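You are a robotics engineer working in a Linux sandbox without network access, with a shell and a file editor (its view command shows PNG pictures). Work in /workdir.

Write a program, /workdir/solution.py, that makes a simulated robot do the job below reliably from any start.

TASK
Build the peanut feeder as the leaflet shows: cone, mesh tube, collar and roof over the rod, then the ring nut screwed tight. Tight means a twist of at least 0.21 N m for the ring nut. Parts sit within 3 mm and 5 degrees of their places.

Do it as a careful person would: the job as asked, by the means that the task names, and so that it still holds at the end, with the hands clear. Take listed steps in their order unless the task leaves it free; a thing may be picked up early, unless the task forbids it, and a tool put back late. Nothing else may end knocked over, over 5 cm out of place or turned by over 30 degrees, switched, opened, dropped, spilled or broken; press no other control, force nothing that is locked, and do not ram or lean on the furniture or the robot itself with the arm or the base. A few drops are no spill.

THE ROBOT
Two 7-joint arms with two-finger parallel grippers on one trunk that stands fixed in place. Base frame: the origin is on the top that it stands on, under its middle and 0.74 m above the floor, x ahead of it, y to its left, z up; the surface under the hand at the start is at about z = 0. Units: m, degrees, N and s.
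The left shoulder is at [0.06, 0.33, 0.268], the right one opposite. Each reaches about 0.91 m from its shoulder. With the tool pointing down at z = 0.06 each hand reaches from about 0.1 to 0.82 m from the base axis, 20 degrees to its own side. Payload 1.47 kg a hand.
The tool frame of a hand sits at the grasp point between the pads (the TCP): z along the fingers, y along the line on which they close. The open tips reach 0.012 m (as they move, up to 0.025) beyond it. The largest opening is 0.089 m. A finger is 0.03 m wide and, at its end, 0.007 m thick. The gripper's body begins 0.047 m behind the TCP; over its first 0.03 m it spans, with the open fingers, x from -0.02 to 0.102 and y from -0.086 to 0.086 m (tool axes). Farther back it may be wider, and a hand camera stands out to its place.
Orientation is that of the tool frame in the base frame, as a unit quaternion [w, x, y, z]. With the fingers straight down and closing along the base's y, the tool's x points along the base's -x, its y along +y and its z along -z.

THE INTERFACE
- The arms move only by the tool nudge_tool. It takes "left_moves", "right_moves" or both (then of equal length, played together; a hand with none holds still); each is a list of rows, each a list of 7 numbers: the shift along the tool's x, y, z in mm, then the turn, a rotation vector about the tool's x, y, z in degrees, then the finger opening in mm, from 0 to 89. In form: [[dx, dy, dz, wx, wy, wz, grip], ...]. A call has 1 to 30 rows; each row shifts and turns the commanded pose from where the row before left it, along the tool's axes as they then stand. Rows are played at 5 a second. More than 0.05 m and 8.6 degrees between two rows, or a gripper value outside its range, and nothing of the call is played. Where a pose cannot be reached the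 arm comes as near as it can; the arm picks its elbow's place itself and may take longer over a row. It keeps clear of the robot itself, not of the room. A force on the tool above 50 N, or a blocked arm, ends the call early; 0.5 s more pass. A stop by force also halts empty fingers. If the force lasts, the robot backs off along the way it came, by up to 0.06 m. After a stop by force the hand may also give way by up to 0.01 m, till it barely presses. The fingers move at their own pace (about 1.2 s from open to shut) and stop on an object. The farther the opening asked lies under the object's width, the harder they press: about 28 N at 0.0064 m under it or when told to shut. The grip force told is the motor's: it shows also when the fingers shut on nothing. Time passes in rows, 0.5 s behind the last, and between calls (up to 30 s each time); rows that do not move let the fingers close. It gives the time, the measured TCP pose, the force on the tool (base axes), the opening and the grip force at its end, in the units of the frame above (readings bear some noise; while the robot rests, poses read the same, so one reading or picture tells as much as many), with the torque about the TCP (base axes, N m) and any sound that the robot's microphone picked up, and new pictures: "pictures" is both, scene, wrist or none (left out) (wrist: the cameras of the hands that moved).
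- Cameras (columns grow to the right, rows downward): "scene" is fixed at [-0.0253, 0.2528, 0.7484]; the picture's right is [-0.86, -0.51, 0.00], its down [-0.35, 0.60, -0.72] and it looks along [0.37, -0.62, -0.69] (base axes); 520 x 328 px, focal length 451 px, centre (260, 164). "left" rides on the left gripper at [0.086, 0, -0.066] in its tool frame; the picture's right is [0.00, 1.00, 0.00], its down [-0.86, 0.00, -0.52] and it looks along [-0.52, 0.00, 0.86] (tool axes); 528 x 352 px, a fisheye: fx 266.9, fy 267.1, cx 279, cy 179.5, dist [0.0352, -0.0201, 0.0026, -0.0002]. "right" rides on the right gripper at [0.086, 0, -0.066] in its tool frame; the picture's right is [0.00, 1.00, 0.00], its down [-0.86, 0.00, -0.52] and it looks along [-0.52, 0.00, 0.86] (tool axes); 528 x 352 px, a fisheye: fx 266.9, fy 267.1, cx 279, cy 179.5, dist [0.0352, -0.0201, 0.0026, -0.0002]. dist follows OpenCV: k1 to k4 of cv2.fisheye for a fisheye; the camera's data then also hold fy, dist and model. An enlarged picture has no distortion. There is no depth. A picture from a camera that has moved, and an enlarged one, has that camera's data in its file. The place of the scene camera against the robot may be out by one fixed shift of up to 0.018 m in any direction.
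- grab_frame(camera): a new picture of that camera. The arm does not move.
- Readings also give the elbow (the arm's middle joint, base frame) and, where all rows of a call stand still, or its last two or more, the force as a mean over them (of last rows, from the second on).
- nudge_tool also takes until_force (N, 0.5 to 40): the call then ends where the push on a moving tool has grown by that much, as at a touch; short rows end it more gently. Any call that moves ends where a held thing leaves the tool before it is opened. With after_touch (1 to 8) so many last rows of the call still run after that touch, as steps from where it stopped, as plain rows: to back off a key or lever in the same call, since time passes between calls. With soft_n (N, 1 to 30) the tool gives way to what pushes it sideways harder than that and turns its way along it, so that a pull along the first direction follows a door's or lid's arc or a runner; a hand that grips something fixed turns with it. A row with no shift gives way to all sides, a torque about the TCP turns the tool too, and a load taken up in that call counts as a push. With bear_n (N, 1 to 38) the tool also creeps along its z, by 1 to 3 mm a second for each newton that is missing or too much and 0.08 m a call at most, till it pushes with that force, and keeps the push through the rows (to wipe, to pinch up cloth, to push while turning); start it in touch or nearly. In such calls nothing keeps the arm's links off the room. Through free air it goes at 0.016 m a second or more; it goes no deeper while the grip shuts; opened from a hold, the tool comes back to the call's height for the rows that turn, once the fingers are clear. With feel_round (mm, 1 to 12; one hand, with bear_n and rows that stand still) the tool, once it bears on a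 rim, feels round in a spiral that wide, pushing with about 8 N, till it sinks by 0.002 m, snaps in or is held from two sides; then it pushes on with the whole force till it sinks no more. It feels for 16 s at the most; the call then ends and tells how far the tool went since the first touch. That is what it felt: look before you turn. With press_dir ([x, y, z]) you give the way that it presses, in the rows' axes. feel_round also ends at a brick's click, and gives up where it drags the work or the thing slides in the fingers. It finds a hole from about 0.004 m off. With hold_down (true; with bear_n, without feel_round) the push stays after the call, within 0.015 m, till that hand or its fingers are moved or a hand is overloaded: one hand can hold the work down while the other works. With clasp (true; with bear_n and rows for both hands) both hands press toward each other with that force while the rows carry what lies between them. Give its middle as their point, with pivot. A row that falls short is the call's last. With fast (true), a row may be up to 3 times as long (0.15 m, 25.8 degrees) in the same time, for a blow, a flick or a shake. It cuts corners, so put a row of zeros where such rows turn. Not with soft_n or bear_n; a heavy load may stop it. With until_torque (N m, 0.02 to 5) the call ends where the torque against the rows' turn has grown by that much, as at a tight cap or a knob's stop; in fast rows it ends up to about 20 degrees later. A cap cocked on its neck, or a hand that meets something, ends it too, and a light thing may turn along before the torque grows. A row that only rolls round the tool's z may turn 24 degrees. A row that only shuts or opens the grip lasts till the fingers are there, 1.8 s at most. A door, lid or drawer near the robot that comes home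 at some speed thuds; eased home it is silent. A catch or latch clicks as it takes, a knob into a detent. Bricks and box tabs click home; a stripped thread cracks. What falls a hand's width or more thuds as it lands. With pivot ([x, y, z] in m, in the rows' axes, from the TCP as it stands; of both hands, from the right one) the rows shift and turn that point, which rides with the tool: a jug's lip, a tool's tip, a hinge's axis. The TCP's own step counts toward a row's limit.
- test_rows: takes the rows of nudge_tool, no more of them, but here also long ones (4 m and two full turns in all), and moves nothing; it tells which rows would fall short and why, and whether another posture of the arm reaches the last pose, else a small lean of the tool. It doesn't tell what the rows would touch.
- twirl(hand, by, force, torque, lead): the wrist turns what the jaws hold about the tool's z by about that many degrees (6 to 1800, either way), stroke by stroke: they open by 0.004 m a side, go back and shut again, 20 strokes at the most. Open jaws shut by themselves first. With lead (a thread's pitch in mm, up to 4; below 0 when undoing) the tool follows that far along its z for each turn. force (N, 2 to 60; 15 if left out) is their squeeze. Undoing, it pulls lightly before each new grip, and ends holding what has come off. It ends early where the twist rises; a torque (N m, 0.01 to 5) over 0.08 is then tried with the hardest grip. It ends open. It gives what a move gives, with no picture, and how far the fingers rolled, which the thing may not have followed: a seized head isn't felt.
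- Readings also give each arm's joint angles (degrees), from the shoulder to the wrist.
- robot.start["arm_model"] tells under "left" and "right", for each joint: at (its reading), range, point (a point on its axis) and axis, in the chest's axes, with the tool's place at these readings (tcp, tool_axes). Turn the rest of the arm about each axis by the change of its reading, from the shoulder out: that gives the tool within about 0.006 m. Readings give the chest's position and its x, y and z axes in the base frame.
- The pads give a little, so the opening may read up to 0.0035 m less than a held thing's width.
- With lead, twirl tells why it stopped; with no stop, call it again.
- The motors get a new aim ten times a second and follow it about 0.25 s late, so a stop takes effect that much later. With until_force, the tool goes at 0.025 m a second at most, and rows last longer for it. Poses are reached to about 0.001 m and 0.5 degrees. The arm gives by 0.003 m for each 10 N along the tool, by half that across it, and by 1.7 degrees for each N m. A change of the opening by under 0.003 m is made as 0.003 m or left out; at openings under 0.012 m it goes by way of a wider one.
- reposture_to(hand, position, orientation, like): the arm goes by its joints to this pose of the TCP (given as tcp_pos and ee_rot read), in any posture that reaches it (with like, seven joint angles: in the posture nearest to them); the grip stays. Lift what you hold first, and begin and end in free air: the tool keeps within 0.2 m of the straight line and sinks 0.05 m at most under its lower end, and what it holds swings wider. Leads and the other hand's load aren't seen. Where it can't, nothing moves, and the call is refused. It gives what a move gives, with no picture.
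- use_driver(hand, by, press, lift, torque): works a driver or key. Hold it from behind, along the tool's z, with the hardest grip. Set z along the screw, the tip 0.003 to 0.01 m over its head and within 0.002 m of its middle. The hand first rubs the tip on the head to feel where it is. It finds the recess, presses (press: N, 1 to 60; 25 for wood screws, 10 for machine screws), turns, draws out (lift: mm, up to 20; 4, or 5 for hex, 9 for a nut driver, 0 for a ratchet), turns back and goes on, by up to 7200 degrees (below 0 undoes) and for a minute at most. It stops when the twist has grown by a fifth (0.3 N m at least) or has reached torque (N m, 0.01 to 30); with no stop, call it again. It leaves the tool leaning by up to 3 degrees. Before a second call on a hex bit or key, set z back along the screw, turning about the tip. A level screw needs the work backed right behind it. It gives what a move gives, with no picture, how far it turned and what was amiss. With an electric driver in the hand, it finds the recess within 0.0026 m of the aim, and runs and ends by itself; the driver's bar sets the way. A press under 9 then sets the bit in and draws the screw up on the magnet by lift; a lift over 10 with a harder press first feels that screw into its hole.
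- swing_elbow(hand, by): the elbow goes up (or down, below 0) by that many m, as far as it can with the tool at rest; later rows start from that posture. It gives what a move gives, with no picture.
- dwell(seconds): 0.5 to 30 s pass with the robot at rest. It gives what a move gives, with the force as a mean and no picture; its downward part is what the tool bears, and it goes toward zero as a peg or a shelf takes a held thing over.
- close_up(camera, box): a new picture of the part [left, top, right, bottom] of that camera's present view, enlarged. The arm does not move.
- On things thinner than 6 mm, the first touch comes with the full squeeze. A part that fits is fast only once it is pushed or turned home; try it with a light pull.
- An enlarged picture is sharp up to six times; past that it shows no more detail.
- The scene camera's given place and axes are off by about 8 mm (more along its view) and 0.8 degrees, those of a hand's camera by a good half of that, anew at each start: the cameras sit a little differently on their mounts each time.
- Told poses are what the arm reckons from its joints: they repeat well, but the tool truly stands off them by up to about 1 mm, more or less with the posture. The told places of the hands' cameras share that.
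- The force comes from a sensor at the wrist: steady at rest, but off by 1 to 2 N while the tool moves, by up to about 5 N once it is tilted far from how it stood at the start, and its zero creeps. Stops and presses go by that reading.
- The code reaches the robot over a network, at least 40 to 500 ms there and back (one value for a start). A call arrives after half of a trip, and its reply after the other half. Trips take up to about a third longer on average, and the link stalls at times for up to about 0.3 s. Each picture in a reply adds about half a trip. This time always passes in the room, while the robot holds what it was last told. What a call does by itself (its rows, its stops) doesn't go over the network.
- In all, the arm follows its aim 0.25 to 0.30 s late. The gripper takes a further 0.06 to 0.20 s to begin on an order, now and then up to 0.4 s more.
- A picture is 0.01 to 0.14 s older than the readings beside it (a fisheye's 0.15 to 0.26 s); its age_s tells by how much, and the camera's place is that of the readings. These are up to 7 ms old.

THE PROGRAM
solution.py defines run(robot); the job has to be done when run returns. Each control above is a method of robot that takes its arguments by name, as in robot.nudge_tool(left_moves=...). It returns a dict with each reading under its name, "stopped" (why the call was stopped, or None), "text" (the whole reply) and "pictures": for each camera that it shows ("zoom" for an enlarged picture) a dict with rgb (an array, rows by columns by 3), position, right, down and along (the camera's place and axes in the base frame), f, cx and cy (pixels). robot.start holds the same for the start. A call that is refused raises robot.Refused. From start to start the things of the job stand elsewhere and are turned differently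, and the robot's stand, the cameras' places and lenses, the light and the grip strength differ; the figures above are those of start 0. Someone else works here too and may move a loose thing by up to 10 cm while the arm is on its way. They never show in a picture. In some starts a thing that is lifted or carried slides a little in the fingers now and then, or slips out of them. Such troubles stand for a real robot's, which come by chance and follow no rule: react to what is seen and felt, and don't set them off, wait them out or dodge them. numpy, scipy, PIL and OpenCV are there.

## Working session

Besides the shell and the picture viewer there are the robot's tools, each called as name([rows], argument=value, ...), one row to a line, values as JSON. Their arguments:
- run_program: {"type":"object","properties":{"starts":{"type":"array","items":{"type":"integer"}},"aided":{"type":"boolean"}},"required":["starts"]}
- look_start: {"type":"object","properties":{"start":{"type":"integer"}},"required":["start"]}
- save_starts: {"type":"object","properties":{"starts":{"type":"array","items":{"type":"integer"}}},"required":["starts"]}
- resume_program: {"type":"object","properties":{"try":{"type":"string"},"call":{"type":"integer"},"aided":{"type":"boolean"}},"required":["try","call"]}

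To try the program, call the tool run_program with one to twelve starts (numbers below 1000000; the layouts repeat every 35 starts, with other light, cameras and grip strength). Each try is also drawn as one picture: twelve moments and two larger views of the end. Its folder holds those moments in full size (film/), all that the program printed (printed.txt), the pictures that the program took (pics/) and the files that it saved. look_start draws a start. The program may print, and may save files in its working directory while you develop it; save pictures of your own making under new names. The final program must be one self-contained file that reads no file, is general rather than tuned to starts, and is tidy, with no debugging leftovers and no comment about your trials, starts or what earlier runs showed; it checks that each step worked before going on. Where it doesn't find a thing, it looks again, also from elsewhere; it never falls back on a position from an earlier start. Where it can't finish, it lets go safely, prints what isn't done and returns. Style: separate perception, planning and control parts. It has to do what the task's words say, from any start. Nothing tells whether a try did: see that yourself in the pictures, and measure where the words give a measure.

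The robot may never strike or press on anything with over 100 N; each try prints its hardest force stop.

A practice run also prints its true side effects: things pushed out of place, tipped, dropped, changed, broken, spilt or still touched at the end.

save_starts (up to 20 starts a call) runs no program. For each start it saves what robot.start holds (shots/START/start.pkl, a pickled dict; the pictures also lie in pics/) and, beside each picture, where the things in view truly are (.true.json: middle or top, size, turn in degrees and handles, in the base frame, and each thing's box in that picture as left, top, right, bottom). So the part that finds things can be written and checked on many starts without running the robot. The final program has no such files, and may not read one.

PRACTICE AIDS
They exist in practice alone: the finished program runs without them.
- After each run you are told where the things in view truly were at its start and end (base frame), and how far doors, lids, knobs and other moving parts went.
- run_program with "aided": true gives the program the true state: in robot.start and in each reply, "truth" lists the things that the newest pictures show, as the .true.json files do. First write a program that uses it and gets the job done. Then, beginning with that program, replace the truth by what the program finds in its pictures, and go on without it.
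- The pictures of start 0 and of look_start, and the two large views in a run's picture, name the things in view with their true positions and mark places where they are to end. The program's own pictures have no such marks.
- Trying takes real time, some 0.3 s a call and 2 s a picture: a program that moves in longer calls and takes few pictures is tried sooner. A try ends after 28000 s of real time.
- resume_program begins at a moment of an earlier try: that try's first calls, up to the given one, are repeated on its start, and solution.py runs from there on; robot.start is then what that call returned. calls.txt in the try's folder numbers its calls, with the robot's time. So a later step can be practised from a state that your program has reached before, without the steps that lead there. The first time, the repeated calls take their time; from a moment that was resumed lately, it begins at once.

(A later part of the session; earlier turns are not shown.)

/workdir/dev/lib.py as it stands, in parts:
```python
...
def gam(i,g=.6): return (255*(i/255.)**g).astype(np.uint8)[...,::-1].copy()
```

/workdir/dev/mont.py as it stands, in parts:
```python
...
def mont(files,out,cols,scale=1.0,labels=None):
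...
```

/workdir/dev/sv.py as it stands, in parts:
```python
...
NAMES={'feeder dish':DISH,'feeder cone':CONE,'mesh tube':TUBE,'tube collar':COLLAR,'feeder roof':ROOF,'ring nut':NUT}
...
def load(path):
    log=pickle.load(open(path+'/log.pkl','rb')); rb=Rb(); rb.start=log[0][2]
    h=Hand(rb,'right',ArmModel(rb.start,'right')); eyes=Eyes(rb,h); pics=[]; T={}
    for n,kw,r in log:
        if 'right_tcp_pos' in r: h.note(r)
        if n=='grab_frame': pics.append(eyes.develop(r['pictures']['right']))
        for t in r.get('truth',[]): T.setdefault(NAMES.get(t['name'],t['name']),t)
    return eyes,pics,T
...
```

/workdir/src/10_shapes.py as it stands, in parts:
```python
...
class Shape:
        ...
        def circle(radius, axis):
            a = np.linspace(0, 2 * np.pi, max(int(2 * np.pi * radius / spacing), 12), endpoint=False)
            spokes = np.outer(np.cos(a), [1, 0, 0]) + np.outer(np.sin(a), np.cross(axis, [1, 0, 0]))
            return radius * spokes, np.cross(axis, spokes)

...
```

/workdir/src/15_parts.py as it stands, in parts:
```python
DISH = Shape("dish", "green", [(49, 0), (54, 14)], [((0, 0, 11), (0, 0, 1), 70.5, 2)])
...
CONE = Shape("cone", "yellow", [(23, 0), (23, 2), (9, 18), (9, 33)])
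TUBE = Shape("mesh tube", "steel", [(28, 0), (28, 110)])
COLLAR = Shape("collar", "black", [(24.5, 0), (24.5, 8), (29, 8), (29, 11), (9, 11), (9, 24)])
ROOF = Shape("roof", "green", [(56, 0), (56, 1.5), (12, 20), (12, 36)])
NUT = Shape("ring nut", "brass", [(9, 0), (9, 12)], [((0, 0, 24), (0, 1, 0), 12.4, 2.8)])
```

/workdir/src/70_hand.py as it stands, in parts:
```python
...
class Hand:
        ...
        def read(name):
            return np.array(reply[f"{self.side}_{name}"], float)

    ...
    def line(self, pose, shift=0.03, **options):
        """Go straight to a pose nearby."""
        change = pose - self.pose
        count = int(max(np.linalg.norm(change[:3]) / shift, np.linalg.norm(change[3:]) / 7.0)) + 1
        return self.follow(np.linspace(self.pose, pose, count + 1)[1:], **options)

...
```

```bash
cd /workdir && cat src/50_arm.py src/55_room.py src/70_hand.py src/75_eyes.py
```

```text
# ----------------------------------------------------------------------------------------------
# Planning: the arm
#
# A pose is [x, y, z, yaw, lean]: the grasp point, the side on which the camera stands, and how
# far the hand leans over to that side. The fingers always close along a level line.
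# ----------------------------------------------------------------------------------------------

def tool_axes(yaw, lean):
    yaw, lean = np.broadcast_arrays(np.radians(yaw), np.radians(lean))
    side = np.stack([np.cos(yaw), np.sin(yaw), 0 * yaw], axis=-1)
    c, s = np.cos(lean)[..., None], np.sin(lean)[..., None]
    return np.stack([c * side - s * UP, np.cross(side, UP), -s * side - c * UP], axis=-1)


def tool_frame(pose):
    return Frame(np.array(pose[:3]), tool_axes(pose[3], pose[4]))


def pose_with(tool_point, at, yaw, lean):
    """The pose(s) in which a point given in tool axes lies at `at`."""
    p = at - (tool_axes(yaw, lean) @ np.asarray(tool_point)[..., None])[..., 0]
    return np.concatenate([p, np.stack(np.broadcast_arrays(yaw, lean, p[..., 0])[:2], axis=-1)], axis=-1)


def raised(pose, by):
    return pose + np.multiply.outer(by, [0, 0, 1, 0, 0])


def drawn_back(pose, by):
    """The pose(s) moved back along the fingers."""
    back = np.array(pose, float)
    back[..., :3] -= np.asarray(by)[..., None] * tool_axes(back[..., 3], back[..., 4])[..., 2]
    return back


# Each link as a chain of points with a radius: the right arm with all joints at zero, from its foot.
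LINKS = [
    (1, 0.050, [(0, 0, 0.268), (0, 0.08, 0.268)]),
    (2, 0.045, [(0, 0.08, 0.3), (0, 0.08, 0.37), (0, 0, 0.39), (0, 0, 0.47)]),
    (3, 0.048, [(0, 0, 0.47), (0.0525, 0, 0.561)]),
    (4, 0.045, [(0.0525, 0, 0.561), (0.0525, -0.085, 0.561), (-0.025, -0.085, 0.65), (-0.025, 0, 0.66),
                (-0.025, 0, 0.74)]),
    (5, 0.034, [(-0.025, 0, 0.74), (-0.025, -0.075, 0.82), (-0.025, -0.075, 0.9035)]),
    (6, 0.044, [(-0.025, -0.06, 0.9035), (-0.025, 0, 0.9035), (-0.101, 0, 0.88), (-0.101, 0, 0.98)]),
]


class ArmModel:
    """Kinematics of one arm, for many postures at once (joint angles in radians)."""

    def __init__(self, start, side):
        model, chest = start["arm_model"][side], np.array(start["chest position"])
        self.limits = np.radians(model["range"])
        self.points, self.axes = model["point"] + chest, unit(np.array(model["axis"], float))
        self.tool = Frame(model["tcp"] + chest, Rotation.from_matrix(np.transpose(model["tool_axes"])).as_matrix())
        R, t = (a[0] for a in self.links(-np.radians([model["at"]])))
        self.points = np.einsum("jab,jb->ja", R[:7], self.points) + t[:7]
        self.axes = np.einsum("jab,jb->ja", R[:7], self.axes)
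        self.tool = Frame(t[7], R[7]) @ self.tool
        self.foot = self.points[0] * [1, 1, 0]
        self.shoulder_height = self.points[1, 2]
        spheres = [(link, radius, *p) for link, radius, chain in LINKS for a, b in zip(chain, chain[1:])
                   for p in np.linspace(a, b, int(np.linalg.norm(np.subtract(a, b)) / 0.04) + 2)]
        spheres = np.unique(np.round(spheres, 4), axis=0)
        self.sphere_links, self.sphere_radii = spheres[:, 0].astype(int), spheres[:, 1]
        self.sphere_middles = spheres[:, 2:] + self.foot

    def links(self, q):
        """Rotation and shift of each link from where it is with all joints at zero."""
        R, t = [np.tile(np.eye(3), (len(q), 1, 1))], [np.zeros((len(q), 3))]
        for point, axis, angle in zip(self.points, self.axes, q.T):
            K = np.cross(np.eye(3), axis)
            joint = np.eye(3) + np.multiply.outer(np.sin(angle), K) + np.multiply.outer(1 - np.cos(angle), K @ K)
            t.append(t[-1] + (R[-1] @ (point - joint @ point)[..., None])[..., 0])
            R.append(R[-1] @ joint)
        return np.stack(R, axis=1), np.stack(t, axis=1)

    def follow(self, q, poses, rounds=3):
        """The least joint motion that takes the tool to the poses, and by how much it falls short."""
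        wanted = tool_axes(poses[:, 3], poses[:, 4])
        for _ in range(rounds):
            R, t = self.links(q)
            p = R[:, 7] @ self.tool.p + t[:, 7]
            twist = 0.5 * np.cross(R[:, 7] @ self.tool.R, wanted, axis=1).sum(axis=2)
            error = np.hstack([poses[:, :3] - p, twist])
            axes = np.einsum("njab,jb->nja", R[:, :7], self.axes)
            arms = p[:, None] - np.einsum("njab,jb->nja", R[:, :7], self.points) - t[:, :7]
            Jt = np.concatenate([np.cross(axes, arms), axes], axis=2)
            step = Jt @ np.linalg.solve(Jt.transpose(0, 2, 1) @ Jt + 2e-5 * np.eye(6), error[..., None])
            q = q + np.clip(step[..., 0], -0.4, 0.4)
        return q, np.linalg.norm(error * [1, 1, 1, 0.2, 0.2, 0.2], axis=1)

    def at_rest(self, azimuth):
        """Postures with the elbow up and the hand pointing down, and their poses."""
        q = np.tile(np.radians([0, -10, 0, 120, 0, 70, 0]), (len(azimuth), 1))
        q[:, 0] = np.radians(azimuth)
        R, t = self.links(q)
        return q, np.column_stack([R[:, 7] @ self.tool.p + t[:, 7], azimuth, 0 * azimuth])

    def joint_room(self, q):
        """Degrees left to the nearest joint limit."""
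        return np.degrees(np.minimum(q - self.limits[:, 0], self.limits[:, 1] - q).min(axis=1))

    def spheres(self, q):
        R, t = self.links(q)
        return np.einsum("nsab,sb->nsa", R[:, self.sphere_links], self.sphere_middles) + t[:, self.sphere_links]

    def polar(self, poses):
        out = np.array(poses, float)
        offset = out[..., :3] - self.foot
        out[..., 0], out[..., 1] = np.hypot(offset[..., 0], offset[..., 1]), bearing(offset)
        return out

    def cartesian(self, polar):
        out = np.array(polar, float)
        angle = np.radians(polar[..., 1])
        out[..., 0] = self.foot[0] + polar[..., 0] * np.cos(angle)
        out[..., 1] = self.foot[1] + polar[..., 0] * np.sin(angle)
        return out

    def between(self, a, b, share):
        """Poses on the way from `a` to `b` that swings round the arm's foot."""
        return self.cartesian((1 - share) * self.polar(a) + share * self.polar(b))


# ----------------------------------------------------------------------------------------------
# Planning: what is in the way
# ----------------------------------------------------------------------------------------------

def segment_distance(points, a, b):
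    a, b = np.asarray(a, float), np.asarray(b, float)
    share = np.clip((points - a) @ (b - a) / ((b - a) @ (b - a)), 0, 1)
    return np.linalg.norm(points - a - share[..., None] * (b - a), axis=-1)


def cylinder_distance(points, foot, radius, height):
    out = np.hypot(points[..., 0] - foot[0], points[..., 1] - foot[1]) - radius
    above = points[..., 2] - height
    return np.hypot(np.maximum(out, 0), np.maximum(above, 0)) + np.minimum(np.maximum(out, above), 0)


@dataclass
class Room:
    """The walls, the leaflets, and the places of the parts that are not in the hand."""
    right_wall: float
    front_wall: float
    leaflets: list = field(default_factory=list)
    places: dict = field(default_factory=dict)

    def furniture_distance(self, points):
        x, y = points[..., 0], points[..., 1]
        door_frame = 0.04 * ramp(x, 0.0, -0.06)
        distances = [y - self.right_wall - door_frame, self.front_wall - x,
                     segment_distance(points, (-0.01, 0, 0), (-0.2, 0, 0.7)) - 0.06]
        return np.min(distances + [leaflet.distance(points) for leaflet in self.leaflets], axis=0)

    def parts_distance(self, points, ignoring=()):
        distance = np.full(points.shape[:-1], 1.0)
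        for shape, place in self.places.items():
            if shape in ignoring:
                continue
            if shape is DISH:
                distance = np.minimum(distance, cylinder_distance(points, place.p, 0.004, ROD.height))
            ends = place.outer([[0, 0, 0], [0, 0, shape.height]])
            rim = shape.radius * np.sin(np.radians(place.tilt))
            radius = max(shape.radius, np.hypot(np.linalg.norm((ends[1] - ends[0])[:2]) / 2, 0.6 * rim))
            distance = np.minimum(distance, cylinder_distance(points, ends.mean(axis=0), radius, ends[:, 2].max() + rim))
        return distance


@dataclass
class Load:
    """What the hand is like on a stretch: its opening, and what it holds and where (in tool axes)."""
    opening: float
    shape: Shape = None
    seat: Frame = None

    def spheres(self):
        if self.shape is None:
            return np.zeros((0, 4))
        size = min(self.shape.radius, self.shape.height / 2)
        middles = [(self.shape.radius - size) * heading(angle) + z * UP for angle in range(0, 360, 45)
                   for z in np.linspace(size, self.shape.height - size, 3)]
        middles = self.seat.outer(np.unique(np.round(middles, 4), axis=0))
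        return np.column_stack([middles, np.full(len(middles), 1.15 * size)])

    def passing_height(self, lean):
        """The height of the grasp point at which hand and load pass above the rod."""
        spheres = np.vstack([hand_spheres(self.opening), self.spheres()])
        return ROD.height + 0.012 - (spheres[:, :3] @ tool_axes(0.0, lean)[2] - spheres[:, 3]).min()


class Planner:
    """Chooses ways for the whole arm by playing many candidates on its model."""

    def __init__(self, arm, room):
        self.arm, self.room = arm, room

    def slacks(self, q, poses, load, ignoring=()):
        """For each posture, the room to spare on several counts (below 0: too tight)."""
        arm, room = self.arm, self.room
        local = np.vstack([hand_spheres(load.opening), load.spheres()])
        hand = np.einsum("nab,sb->nsa", tool_axes(poses[:, 3], poses[:, 4]), local[:, :3]) + poses[:, None, :3]
        links = arm.spheres(q)
        outer, inner = arm.sphere_links >= 5, arm.sphere_links <= 2
        front = np.concatenate([hand, links[:, outer]], axis=1)
        radii = np.concatenate([local[:, 3], arm.sphere_radii[outer]])
        body = np.ones(len(radii), bool)
        body[:PAD_SPHERES] = body[len(local) - len(load.spheres()):len(local)] = False
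        column = np.minimum(cylinder_distance(front, arm.foot, 0.048, arm.shoulder_height),
                            cylinder_distance(front, arm.foot, 0.066, 0.012))
        upper_arm = np.linalg.norm(front[:, PAD_SPHERES:, None] - links[:, None, inner], axis=-1)
        upper_arm -= radii[PAD_SPHERES:, None] + arm.sphere_radii[inner]
        return {
            "arm and furniture": (room.furniture_distance(links) - arm.sphere_radii).min(axis=1) - 0.01,
            "hand and furniture": (room.furniture_distance(hand) - local[:, 3]).min(axis=1) - 0.005,
            "hand and parts": 2 * ((room.parts_distance(front, ignoring) - radii).min(axis=1) - 0.003),
            "hand and table": 3 * ((front[:, body, 2] - radii[body]).min(axis=1) - 0.002),
            "hand and column": (column - radii).min(axis=1) - 0.005,
            "hand and upper arm": upper_arm.min(axis=(1, 2)),
            "joints": 0.003 * (arm.joint_room(q) - 3),
        }

    def play(self, q, ways, load, ignoring=()):
        """Follow ways (candidate, corner, pose) from `q`: the end postures and the least slack on each."""
        q = np.array(np.broadcast_to(q, (len(ways), 7)))
        least = np.full(len(ways), np.inf)
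        for a, b in zip(ways.transpose(1, 0, 2), ways.transpose(1, 0, 2)[1:]):
            size = np.abs(self.arm.polar(b) - self.arm.polar(a)) / [0.05, 15, 0.05, 18, 15]
            steps = np.maximum(np.ceil(size.max(axis=1)), 1)
            for step in range(1, int(steps.max()) + 1):
                i = np.flatnonzero((step <= steps) & (least > -0.03))
                if len(i):
                    poses = self.arm.between(a[i], b[i], step / steps[i, None])
                    q[i], short = self.arm.follow(q[i], poses)
                    slack = np.min(list(self.slacks(q[i], poses, load, ignoring).values()), axis=0)
                    least[i] = np.minimum(least[i], np.where(short < 0.004, slack, -1.0))
        return q, least

    def rate(self, stretches, load, ignoring=()):
        """The least slack on each stretch of corners, begun in the arm's plainest posture."""
        first = self.arm.polar(stretches[:, 0])
        stretches = stretches.copy()
        stretches[..., 3] -= (first[:, 3] - first[:, 1] - wrap(first[:, 3] - first[:, 1]))[:, None]
        q, rest = self.arm.at_rest(first[:, 1])
        for share in np.linspace(0, 1, 9)[1:]:
            q, _ = self.arm.follow(q, self.arm.between(rest, stretches[:, 0], share), rounds=2)
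        return self.play(q, np.concatenate([stretches[:, :1], stretches], axis=1), load, ignoring)[1]

    def ways(self, start, goal, load):
        """Candidate corners from `start` to `goal` that pass above everything on the table."""
        a, b = self.arm.polar(start), self.arm.polar(goal)
        b[3] = b[1] + wrap(b[3] - b[1])
        yaws = [b[3]] if abs(b[3] - b[1]) < 150 else [b[3], b[3] - 360 * np.sign(b[3] - b[1])]
        for yaw, radius, extra, timing in itertools.product(yaws, (None, 0.24, 0.32, 0.4), (0.0, 0.08), (0, 1, 2)):
            b[3] = yaw
            first, second = a.copy(), b.copy()
            if timing == 1:
                first[3:] = a[1] + b[3] - b[1], b[4]
            if timing == 2:
                second[3:] = b[1] + a[3] - a[1], a[4]
            for corner in (first, second):
                corner[0] = radius or corner[0]
                corner[2] = max(corner[2], max(load.passing_height(lean) for lean in np.linspace(a[4], b[4], 4)) + extra)
            yield self.arm.cartesian(np.array([a, raised(a, max(load.passing_height(a[4]) - a[2], 0)), first, second, b]))

    def routes(self, q, start, stretches, costs, load, ignoring=()):
        """Safe routes to the beginning of one of the stretches, best first, as (corners, stretch)."""
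        costs = costs + tightness(self.rate(stretches, load, ignoring))
        options = [(way, stretches[i] + [0, 0, 0, way[-1, 3] - stretches[i, 0, 3], 0], costs[i])
                   for i in np.argsort(costs)[:8] for way in self.ways(start, stretches[i, 0], load)]
        ways, stretches, costs = map(np.array, zip(*options))
        q, on_way = self.play(q, ways, load)
        _, on_stretch = self.play(q, stretches, load, ignoring)
        change = np.abs(np.diff(ways, axis=1))
        seconds = np.maximum(np.linalg.norm(change[..., :3], axis=-1) / 0.17, np.linalg.norm(change[..., 3:], axis=-1) / 35)
        costs = costs + tightness(on_way) + tightness(on_stretch) + 0.05 * seconds.sum(axis=1)
        self.debug = (on_way[np.argmin(costs)], on_stretch[np.argmin(costs)])
        return [(ways[i, 1:], stretches[i]) for i in np.argsort(costs) if min(on_way[i], on_stretch[i]) > 0]


def tightness(slack):
    """The cost of having little room to spare."""
    return 4 * ramp(slack, 0.04, 0.0) ** 2 + 100 * np.maximum(-slack, 0) + 10 * (slack <= 0)


# ----------------------------------------------------------------------------------------------
# Control
# ----------------------------------------------------------------------------------------------

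class Hand:
    """One arm's readings and moves."""

    def __init__(self, robot, side, arm):
        self.robot, self.side, self.arm = robot, side, arm
        self.pose = np.array([0, 0, 0, -180.0 if side == "right" else 180.0, 0])
        self.note(robot.start)
        self.asked_opening = min(self.opening, 0.089)

    def note(self, reply):
        def read(name):
            return np.array(reply[f"{self.side}_{name}"], float)

        self.reply = reply
        self.frame = Frame(read("tcp_pos"), Rotation.from_quat(np.roll(read("ee_rot"), -1)).as_matrix())
        R = self.frame.R
        yaw = self.pose[3] + wrap(bearing(R[:, 1]) + 90 - self.pose[3])
        self.pose = np.array([*self.frame.p, yaw, np.degrees(np.arctan2(-R[2, 0], -R[2, 2]))])
        self.q = np.radians(read("joint angles"))
        self.force, self.torque = read("contact_force"), read("ft_torque")
        self.opening = float(read("grip_width"))
        return reply["stopped"]

    def rows(self, poses):
        rows, last = [], self.frame
        for frame in map(tool_frame, poses):
            step = last.inverse() @ frame
            spin = Rotation.from_matrix(step.R).as_rotvec(degrees=True)
            rows.append([*(1000 * step.p).tolist(), *spin.tolist(), 1000 * float(self.asked_opening)])
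            last = frame
        return rows

    def send(self, rows, **options):
        return self.note(self.robot.nudge_tool(**{f"{self.side}_moves": rows}, **options))

    def follow(self, poses, **options):
        """Go through the poses; returns why the arm stopped early, or None."""
        for first in range(0, len(poses), 30):
            some = poses[first:first + 30]
            rows = self.rows(some)
            self.pose[3] = some[len(some) // 2][3]
            stopped = self.send(rows, **options)
            if stopped:
                return stopped
        return None

    def steps(self, corners, shift=0.035, spin=7.0):
        """Poses from here through the corners, swinging round the arm's foot."""
        poses = [self.pose]
        for corner in corners:
            fine = self.arm.between(poses[-1], corner, np.linspace(0, 1, 21)[:, None])
            change = np.abs(np.diff(fine, axis=0)).max(axis=0) * 20
            count = int(max(np.linalg.norm(change[:3]) / shift, np.linalg.norm(change[3:]) / spin)) + 1
            poses += list(self.arm.between(poses[-1], corner, np.arange(1, count + 1)[:, None] / count))
        return poses[1:]

    def line(self, pose, shift=0.03, **options):
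        """Go straight to a pose nearby."""
        change = pose - self.pose
        count = int(max(np.linalg.norm(change[:3]) / shift, np.linalg.norm(change[3:]) / 7.0)) + 1
        return self.follow(np.linspace(self.pose, pose, count + 1)[1:], **options)

    def set_fingers(self, opening):
        self.asked_opening = opening
        self.send([[0.0] * 6 + [1000 * float(opening)]])


class Eyes:
    """The hand's camera: takes pictures and keeps the correction of its mount."""

    def __init__(self, robot, hand):
        self.robot, self.hand = robot, hand
        data = robot.start["pictures"][hand.side]
        self.wood = wood_colour(data["rgb"])
        self.mount = Frame(np.zeros(3))
        self.certainty = np.diag(np.repeat([0.006, np.radians(0.8)], 3) ** -2.0)
        self.first = self.develop(data)
        self.told_in_hand = hand.frame.inverse() @ self.first.told

    def develop(self, data):
        picture = Picture(data, self.mount, self.wood)
        margin = 0.0006 + 2 * np.sqrt(np.linalg.inv(self.certainty).diagonal()[:3].max())
        for box in finger_boxes(self.hand.opening, min(margin, 0.007)):
            picture.cover(self.hand.frame.outer(box))
        return picture

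    @property
    def in_hand(self):
        return self.told_in_hand @ self.mount

    def picture(self):
        return self.develop(self.robot.grab_frame(camera=self.hand.side)["pictures"][self.hand.side])

    def close_up(self, bodies, margin):
        """An enlarged picture that takes in the bodies, given as (shape, place)."""
        lens = self.first.lens
        points = np.vstack([place.outer(shape.hull(margin)) for shape, place in bodies])
        uv = np.clip(lens.project((self.hand.frame @ self.in_hand).inner(points)), 0, lens.size)
        size = np.clip(np.ptp(uv, axis=0).max(), 60, lens.size.min())
        corner = np.clip((uv.min(axis=0) + uv.max(axis=0) - size) / 2, 0, lens.size - size)
        reply = self.robot.close_up(camera=self.hand.side, box=[int(v) for v in (*corner, *(corner + size))])
        return self.develop(reply["pictures"]["zoom"])

    def aim_at(self, point, distance, yaw, lean):
        """The pose(s) from which the camera looks at a point."""
        return pose_with(self.in_hand.outer([0, 0, distance]), point, yaw, lean)
```

```bash
cd /workdir && cat dev/mk.sh dev/x.py dev/e12.py dev/lib.py dev/sv.py dev/t_map.py dev/fake.py dev/mont.py dev/dimfit.py dev/tab.py; ls runs
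```

```text
#!/bin/bash
# experiment build: src (without task) + helpers + experiment
cd /workdir; cat src/[0-7]*.py dev/x.py $1 > solution.py; python3 -c "import solution"

# ---------------- dev helpers
import pickle
np.set_printoptions(precision=4,suppress=True,linewidth=170)
NAMES={'feeder dish':DISH,'feeder cone':CONE,'mesh tube':TUBE,'tube collar':COLLAR,'feeder roof':ROOF,'ring nut':NUT}
class Logged:
    def __init__(s, robot):
        s._r = robot; s.start = robot.start; s.Refused = robot.Refused; s.log = [('start', {}, robot.start)]
    def __getattr__(s, name):
        def call(**kw):
            r = getattr(s._r, name)(**kw); s.log.append((name, kw, r)); return r
        return call
    def save(s):
        pickle.dump(s.log, open('log.pkl', 'wb'))
def tell(h,tag=''):
    print(f'[{len(h.robot.log)-1}]',tag,'p',(h.pose*[1000,1000,1000,1,1]).round(1).tolist(),'F',h.force.tolist(),'T',h.torque.tolist(),'w',h.opening,h.reply[h.side+'_finger_force'],'|',(h.reply['stopped'] or '')[:110], [l for l in h.reply['text'].split('\n') if ':' not in l or l.startswith('sound')])
def truth(r,show=()):
    T={NAMES.get(t['name'],t['name']):t for t in r.get('truth',[])}
    for s in show:
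        if s in T: print('   truth',s.name,T[s]['centre'],'yaw',T[s]['yaw'],'tilt',T[s]['tilt'])
        else: print('   truth',s.name,'not seen')
    return T
CAM=Frame(np.array([.0865,0,-.0663]),Rotation.from_matrix(np.array([[0,-.8553,-.5183],[1,0,0],[0,-.5183,.8553]])).as_matrix())
def xzoom(h,P,size,show=()):
    lens=Lens(dict(f=266.9,fy=267.1,cx=279,cy=179.5,model='fisheye',dist=[0.0352,-0.0201,0.0026,-0.0002],rgb=np.zeros((352,528,3))))
    q=(h.frame@CAM).inner(P); uv=lens.project(q); k=size/np.linalg.norm(q)*267/2
    r=h.robot.close_up(camera=h.side,box=[int(max(0,uv[0]-k)),int(max(0,uv[1]-k)),int(min(528,uv[0]+k)),int(min(352,uv[1]+k))])
    print(f'[{len(h.robot.log)-1}] zoom'); return truth(r,show)
def run(robot):
    robot = Logged(robot)
    try:
        main(robot)
    finally:
        robot.save()
def xroom(T,wall,front):
    room=Room(wall,front)
    for k,t in T.items():
        c=np.array(t['centre'])
        if k is NUT:
            a=heading(t['yaw']-90); 
            room.places[k]=Frame(np.array([c[0],c[1],-.01]))
        elif isinstance(k,Shape): room.places[k]=Frame(c*[1,1,0])
        elif 'leaflet' in k:
            R=turn([0,0,t['yaw']+90]); room.leaflets.append(Leaflet(Frame(c*[1,1,0]-R[:,0]*.0965,R),.21))
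    return room
def xtravel(h,pl,stretches,load,ignoring=(),costs=None):
    stretches=np.array(stretches,float)
    r=pl.routes(h.q,h.pose,stretches,np.zeros(len(stretches)) if costs is None else costs,load,ignoring)
    print('route',len(r),np.round(pl.debug,3))
    if not r: raise SystemExit
    way,st=r[0]; s=h.follow(h.steps(way)); tell(h,'travelled')
    assert not s and np.linalg.norm(h.pose[:3]-st[0,:3])<.005
    return st
YAWS=np.arange(-180,180,15.)
def setup(robot,wall,front,things):
    A=ArmModel(robot.start if 'arm_model' in robot.start else pickle.load(open('/workdir/shots/0/start.pkl','rb')),'right'); h=Hand(robot,'right',A)
    h.pose[3]=np.degrees(h.q[0]+h.q[2]-h.q[6]); h.note(robot.start)
    room=xroom(things,wall,front)
    return h,room,Planner(A,room)
T10={DISH:dict(centre=[.391,-.22,0]),CONE:dict(centre=[.22,-.138,0]),TUBE:dict(centre=[.426,-.077,0]),COLLAR:dict(centre=[.241,-.304,0]),ROOF:dict(centre=[.379,-.396,0]),NUT:dict(centre=[.241,-.497,0],yaw=9),'leaflet':dict(centre=[.625,-.251,0],yaw=-91)}
P=lambda *a:np.array(a,float)
def xpick(h,pl,shape,height,lean,opening,x0=0):
    p=pl.room.places[shape].p
    g=pose_with([x0,0,finger_reach(2*np.interp(height,*shape.profile.T[::-1]))],p+[0,0,height],YAWS,lean)
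    d=(Load(opening).passing_height(lean)-g[:,2])/np.cos(np.radians(lean))
    h.asked_opening=opening
    st=xtravel(h,pl,np.stack([drawn_back(g,d),g],1),Load(opening),[shape])
    xzoom(h,p+[0,0,shape.height/2],max(shape.height,2*shape.radius)*1.4,[shape])
    h.line(drawn_back(st[1],.04));xzoom(h,p+[0,0,shape.height/2],max(shape.height,2*shape.radius)*1.4,[shape])
    h.line(st[1],shift=.01); h.line(st[1]); tell(h); seat=h.frame.inverse()@Frame(p); h.set_fingers(0); tell(h,'shut')
    pl.room.places.pop(shape); load=Load(h.opening,shape,seat)
    up=raised(st[1],.02); h.line(up); h.line(drawn_back(up,(load.passing_height(lean)-up[2])/np.cos(np.radians(lean)))); tell(h,'lifted')
    return load
def xover(h,pl,load,seatz):
    dish=pl.room.places[DISH].p; lean=round(h.pose[4])
    top=pose_with(load.seat.p,dish+[0,0,.175],YAWS,lean)
    st=xtravel(h,pl,np.stack([top+np.c_[heading(0)[None]*0+.06*np.array([heading(y) for y in YAWS]),0*YAWS,0*YAWS],top,raised(top,seatz-.175)],1),load,[DISH])
    xzoom(h,dish+[0,0,.09],.26,[load.shape,DISH]); h.robot.grab_frame(camera='right')
    h.line(st[1]); return st[1]
def main(robot):
    A=ArmModel(robot.start,'right'); h=Hand(robot,'right',A); l=Hand(robot,'left',ArmModel(robot.start,'left'))
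    eyes=Eyes(robot,h); wall=right_edge([eyes.first])
    l.follow(l.steps([l.pose+[0,0,max(.33-l.pose[2],0),0,0],P(.35,.33,.36,200,0)])); tell(l)
    room=Room(wall,.6,[Leaflet(Frame(P(.42,0,0)),2.0)]); pl=Planner(A,room)
    for target,yaw in ((P(.26,wall+.16,0),-90),(P(.36,wall/2+.03,0),0),(P(.28,-.02,0),90)):
        C=list(itertools.product((0,-25,25,-50,50),(-31,-20,-10),(.48,.42),(0,.05,-.05)))
        S=np.array([[eyes.aim_at(target+[dx,0,0],d,yaw+dy,le)] for dy,le,d,dx in C])
        cost=np.array([abs(dy)/50+abs(le+31)/25+(.48-d)*5+abs(dx)*8 for dy,le,d,dx in C])
        xtravel(h,pl,S,Load(h.opening),costs=cost); print(np.degrees(h.q).round())
        robot.grab_frame(camera='right')
import glob,pickle,json,sys,time
sys.path.insert(0,'/workdir/dev')
from mont import mont
for _f in sorted(glob.glob('/workdir/src/*.py')): exec(compile(open(_f).read(),_f,'exec'))
np.set_printoptions(precision=4,suppress=True,linewidth=170)
def gam(i,g=.6): return (255*(i/255.)**g).astype(np.uint8)[...,::-1].copy()
exec(open('/workdir/dev/lib.py').read())
NAMES={'feeder dish':DISH,'feeder cone':CONE,'mesh tube':TUBE,'tube collar':COLLAR,'feeder roof':ROOF,'ring nut':NUT}
class Rb: pass
def load(path):
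    log=pickle.load(open(path+'/log.pkl','rb')); rb=Rb(); rb.start=log[0][2]
    h=Hand(rb,'right',ArmModel(rb.start,'right')); eyes=Eyes(rb,h); pics=[]; T={}
    for n,kw,r in log:
        if 'right_tcp_pos' in r: h.note(r)
        if n=='grab_frame': pics.append(eyes.develop(r['pictures']['right']))
        for t in r.get('truth',[]): T.setdefault(NAMES.get(t['name'],t['name']),t)
    return eyes,pics,T
RUNS=sorted(glob.glob('/workdir/runs/016_*'))
exec(open('/workdir/dev/sv.py').read())
ims=[]
for run in RUNS:
    eyes,pics,T=load(run); L=find_leaflets(pics)
    print(run[-7:],round(right_edge(pics),3),round(front_edge(pics),3),[(l.foot.p[:2].round(3).tolist(),round(bearing(l.foot.R[:,0])),round(l.half_width,3)) for l in L],'|',[((np.array(t['centre'])-heading(t['yaw']+90)*.0965)[:2].round(3).tolist(),t['yaw']+90) for k,t in T.items() if isinstance(k,str) and 'leaf' in k])
    w,seen=from_above(pics,'wood'); im=np.dstack([w.max(0),w.sum(0)/(seen.sum(0)+.01),seen.sum(0)/3])
    ims.append((im[::-1,::-1]*255).astype(np.uint8)[:,:300].copy())
mont(ims,'dev/a.png',4,1.25,[r[-2:] for r in RUNS])
"""kinematic stand-in for the robot: checks that an experiment runs"""
import sys,pickle,numpy as np,time
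sys.path.insert(0,'/workdir')
import solution as S
from scipy.spatial.transform import Rotation
class Fake:
    Refused=RuntimeError
    def __init__(s,start):
        s.start=start; s.r=dict(start); s.A={k:S.ArmModel(start,k) for k in ('left','right')}; s.rows=0
    def nudge_tool(s,**kw):
        r=s.r=dict(s.r)
        for k in s.A:
            if k+'_moves' not in kw: continue
            assert len(kw[k+'_moves'])<=30
            F=S.Frame(np.array(r[k+'_tcp_pos']),Rotation.from_quat(np.roll(r[k+'_ee_rot'],-1)).as_matrix()); q=np.radians([r[k+'_joint angles']])
            for w in kw[k+'_moves']:
                w=np.array(w); s.rows+=1
                assert np.linalg.norm(w[:3])<=50 and (np.linalg.norm(w[3:6])<=8.6 or np.abs(w[3:5]).max()==0),w
                F=F@S.Frame(w[:3]/1000,S.turn(w[3:6])); R=F.R
                q,e=s.A[k].follow(q,np.array([[*F.p,S.bearing(R[:,1])+90,np.degrees(np.arctan2(-R[2,0],-R[2,2]))]]))
            r[k+'_tcp_pos']=F.p.tolist(); r[k+'_ee_rot']=np.roll(Rotation.from_matrix(F.R).as_quat(),1).tolist(); r[k+'_joint angles']=np.degrees(q[0]).tolist(); r[k+'_grip_width']=w[6]/1000
        return r
    def __getattr__(s,n): return lambda **kw:s.r
if __name__=='__main__':
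    import os
    st=pickle.load(open(f'/workdir/shots/{sys.argv[1]}/start.pkl','rb')); os.chdir('/tmp'); t=time.time(); S.run(Fake(st)); print('cpu',time.time()-t)
import sys,cv2,numpy as np
def mont(files,out,cols,scale=1.0,labels=None):
    ims=[cv2.imread(f) if isinstance(f,str) else f for f in files]
    ims=[cv2.resize(i,None,fx=scale,fy=scale,interpolation=cv2.INTER_AREA if scale<1 else cv2.INTER_CUBIC) for i in ims]
    h=max(i.shape[0] for i in ims);w=max(i.shape[1] for i in ims)
    rows=(len(ims)+cols-1)//cols
    M=np.zeros((rows*h,cols*w,3),np.uint8)
    for k,i in enumerate(ims):
        i=i.copy()
        cv2.putText(i,str(labels[k] if labels else k),(4,16),0,.55,(0,255,255),1,cv2.LINE_AA)
        M[k//cols*h:k//cols*h+i.shape[0],k%cols*w:k%cols*w+i.shape[1]]=i
    cv2.imwrite(out,M)
if __name__=='__main__':
    mont(sys.argv[4:],sys.argv[1],int(sys.argv[2]),float(sys.argv[3]),[f.split('/')[-1][:-4] for f in sys.argv[4:]])
exec(open('/workdir/dev/lib.py').read())
def signed(shape,points):
    rz=np.stack([np.hypot(points[...,0],points[...,1]),points[...,2]],-1); r,z=shape.profile.T
    corners=np.vstack([[0,z[0]],shape.profile,[0,z[-1]]]); d=np.full(points.shape[:-1],np.inf)
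    for a,b in zip(corners,corners[1:]):
        t=np.clip((rz-a)@(b-a)/((b-a)@(b-a)+1e-18),0,1); d=np.minimum(d,np.linalg.norm(rz-a-t[...,None]*(b-a),axis=-1))
    d[rz[...,0]<np.interp(rz[...,1],z,r,left=0,right=0)]*=-1
    for m,ax,R,w in shape.rings:
        al=(points-m)@ax; ac=np.linalg.norm(points-m-al[...,None]*ax,axis=-1); d=np.minimum(d,np.hypot(ac-R,al)-w)
    return d
def rays(lens,uv):
    m=(uv-lens.c)/lens.f; return unit(np.c_[m,np.ones(len(m))])
def draw(pic,shape,place,e=None,g=.6):
    im=gam(pic.rgb,g)
    pts,uv,n,_=visible_outline(pic,shape,place)
    for u in uv: cv2.circle(im,tuple(np.round(u*8).astype(int)),8,(0,0,255),-1,cv2.LINE_AA,3)
    if e is not None:
        for u,w in zip(e.pixels,e.weights):
            if w>.3: cv2.circle(im,tuple(np.round(u*8).astype(int)),8,(255,0,0),-1,cv2.LINE_AA,3)
    return im
def mountf(x): return Frame(x[:3],turn(x[3:6]))
def dimfit(objs,mount,reaches,free_mount=True,show=None):
    """objs: dict(make, dims, sig, obs=[(picture, placekey)], places={key:(Frame,sig6)})"""
    for reach in reaches:
        E=[]
        for o in objs:
            sh=o['make'](*o['dims'])
            for pic,k in o['obs']:
                pic.camera=pic.told@mountf(mount); e=find_edges(pic,sh,o['places'][k][0],reach)
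                depth=np.linalg.norm(o['places'][k][0].outer(e.points)-pic.camera.p,axis=1)
                E.append((o,pic,k,e,rays(pic.lens,e.pixels),depth))
        sig=[.01]*3+[1]*3 if free_mount else [1e-7]*6
        for o in objs:
            o['i']=len(sig); sig+=list(o['sig']); o['j']={}
            for k,(F,s) in o['places'].items(): o['j'][k]=len(sig); sig+=list(s)
        sig=np.array(sig,float)
        def state(x,o,k):
            F=o['places'][k][0]; j=o['j'][k]; return Frame(F.p+x[j:j+3],turn(x[j+3:j+6])@F.R)
        tt=np.linspace(-.003,.003,41)
        def res(x,split=False):
            out=[];W=[]
            for o,pic,k,e,ray,depth in E:
                sh=o['make'](*(np.array(o['dims'])+x[o['i']:o['i']+len(o['dims'])]))
                C=state(x,o,k).inverse()@pic.told@mountf(mount+x[:6])
                dep=np.linalg.norm(e.points-C.p,axis=1)
                X=C.p+(ray@C.R.T)[:,None]*(dep[:,None]+tt)[...,None]
                out.append(signed(sh,X).min(1)/dep*pic.lens.f[0]); W.append(e.weights)
            return (out,W) if split else (np.concatenate(out),np.concatenate(W))
        x=solve_robustly(res,sig,max(.7,reach*500))
        out,W=res(x,True)
        mount=mount+x[:6]
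        for o in objs:
            o['dims']=list(np.array(o['dims'])+x[o['i']:o['i']+len(o['dims'])])
            o['places']={k:(state(x,o,k),o['places'][k][1]) for k in o['places']}
    print('mount',mount, 'med miss',[round(float(np.median(np.abs(a[w>.3]))),2) for a,w in zip(out,W)])
    for o in objs: print(o['make'](*o['dims']).name,np.round(o['dims'],2),[(F.p,round(F.tilt,2)) for F,_ in o['places'].values()])
    ims=[]
    for o,pic,k,e,_,_ in E:
        pic.camera=pic.told@mountf(mount); ims.append(draw(pic,o['make'](*o['dims']),o['places'][k][0]))
    return mount,ims
dish=lambda R0,R1,h,pr,pz,w:Shape('dish','green',[(R0,0),(R1,h)],[((0,0,pz),(0,0,1),pr,w)])
roof=lambda R,t,r,z,H:Shape('roof','green',[(R,0),(R,t),(r,z),(r,H)])
collar=lambda p,z0,R,z1,r,H:Shape('collar','black',[(p,0),(p,z0),(R,z0+.01),(R,z1),(r,z1+.01),(r,H)])
cone=lambda R,t,r,z,H:Shape('cone','yellow',[(R,0),(R,t),(r,z),(r,H)])
nut=lambda r,h,c,R,w:Shape('nut','brass',[(r,0),(r,h)],[((0,0,c),(0,1,0),R,w)])
tube=lambda R,H:Shape('tube','steel',[(R,0),(R,H)])
import json,glob,pickle
import numpy as np
N=['feeder dish','feeder cone','mesh tube','tube collar','feeder roof','ring nut','peanut feeder leaflet']
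for s in range(35):
    T={}
    for c in ['scene','left','right']:
        for t in json.load(open(f'shots/{s}/pics/000_{c}.true.json'))['things']:
            T.setdefault(t['name'],t)
    d=pickle.load(open(f'shots/{s}/start.pkl','rb'))
    o=f'{s:2d} '
    for n in N:
        t=T.get(n)
        o+= (n.split()[-1][:4]+' %.3f %.3f'%tuple(t['centre'][:2])+'|') if t else n[-7:]+' NONE|'
    print(o, T.get('ring nut',{}).get('yaw'),T.get('ring nut',{}).get('tilt'),T.get(N[-1],{}).get('yaw'))
    print('     ',d['left_tcp_pos'],d['right_tcp_pos'],d['pictures']['scene']['position'],[(n,t['centre'][:2]) for n,t in T.items() if n not in N], {tuple(T[n]['size']) for n in N[:5] if n in T}-{(0.145, 0.145, 0.158),(0.046, 0.046, 0.033),(0.056, 0.056, 0.11),(0.058, 0.058, 0.024),(0.112, 0.112, 0.036)} or '',T['feeder dish']['foot_top_z'])
003_start17
004_start0
005_start27
006_start10
007_start10
008_start10
009_start10
010_start10
011_start10
012_start10
013_start10
014_start10
015_start10
016_start1
016_start12
016_start14
016_start19
016_start22
016_start25
016_start27
016_start29
016_start34
016_start6
016_start7
016_start8
```

View /workdir/start0/pics/000_scene.png

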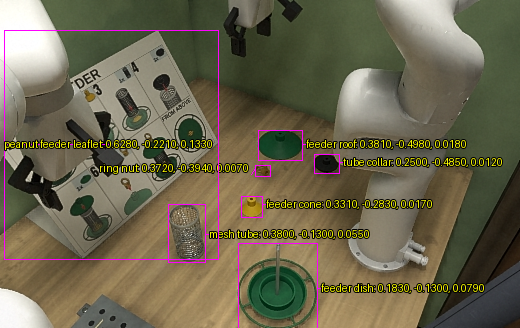

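```bash
cd /workdir && cat > dev/lay.py <<'EOF'
import json,pickle,numpy as np
def layout(s):
    T={}
    for c in ['scene','left','right']:
        for t in json.load(open(f'/workdir/shots/{s}/pics/000_{c}.true.json'))['things']:
            T.setdefault(t['name'],t)
    return T
EOF
cat > dev/t_lay.py <<'EOF'
exec(open('/workdir/dev/sv.py').read()); from lay import layout
im=np.full((560,900,3),255,np.uint8)
P=lambda x,y:(int(300-y*700),int(540-x*700))
col={DISH:(0,120,0),CONE:(0,200,230),TUBE:(160,160,160),COLLAR:(0,0,0),ROOF:(200,120,0),NUT:(0,0,220)}
for s in range(35):
    T=layout(s); miss=[n for n in NAMES if n not in T]
    if miss: print(s,miss)
    for n,t in T.items():
        if n in NAMES: cv2.circle(im,P(*t['centre'][:2]),4,col[NAMES[n]],-1)
        elif 'leaf' not in n: cv2.drawMarker(im,P(*t['centre'][:2]),(255,0,255),0,6)
for x in np.arange(0,.8,.1): cv2.line(im,P(x,.4),P(x,-.85),(220,220,220)); cv2.putText(im,'%.1f'%x,P(x,.4),0,.4,(0,0,0))
for y in np.arange(-.8,.41,.1): cv2.line(im,P(0,y),P(.75,y),(220,220,220)); cv2.putText(im,'%.1f'%y,P(-.015,y),0,.4,(0,0,0))
cv2.circle(im,P(.06,-.33),44,(0,0,0));cv2.circle(im,P(.06,.33),44,(0,0,0))
cv2.imwrite('dev/a.png',im)
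EOF
rm -f dev/a.png; python3 dev/t_lay.py
```

```text
(no output)
```

View /workdir/dev/a.png

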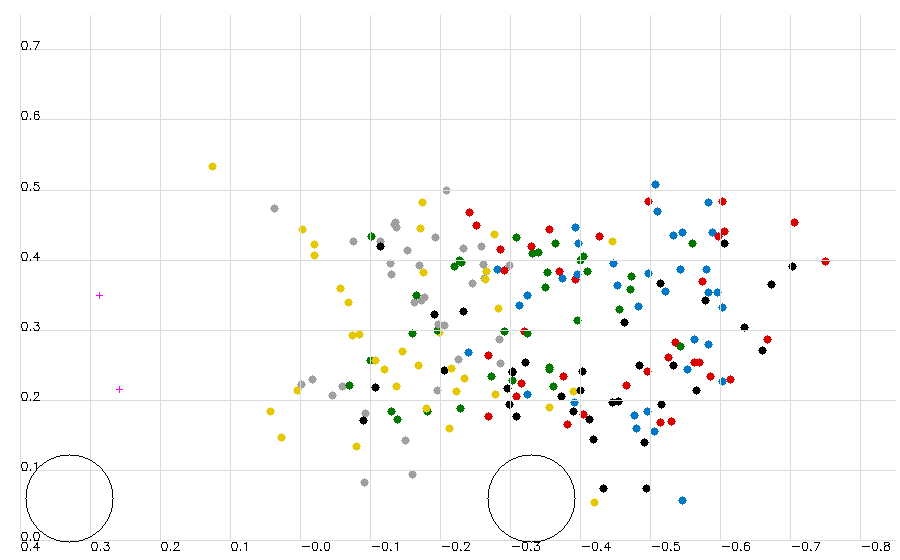

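```bash
cd /workdir && cat > dev/t_show.py <<'EOF'
exec(open('/workdir/dev/sv.py').read())
ims=[]
for s in sys.argv[1:]:
    eyes,pics,T=load(glob.glob(f'/workdir/runs/01[6-9]_start{s}')[0])
    for p in pics:
        im=gam(p.rgb,.8); im[p.free<.5]//=2; ims.append(im)
mont(ims,'dev/a.png',3,.9)
EOF
rm -f dev/a.png; python3 dev/t_show.py 27 12 22
```

```text
(no output)
```

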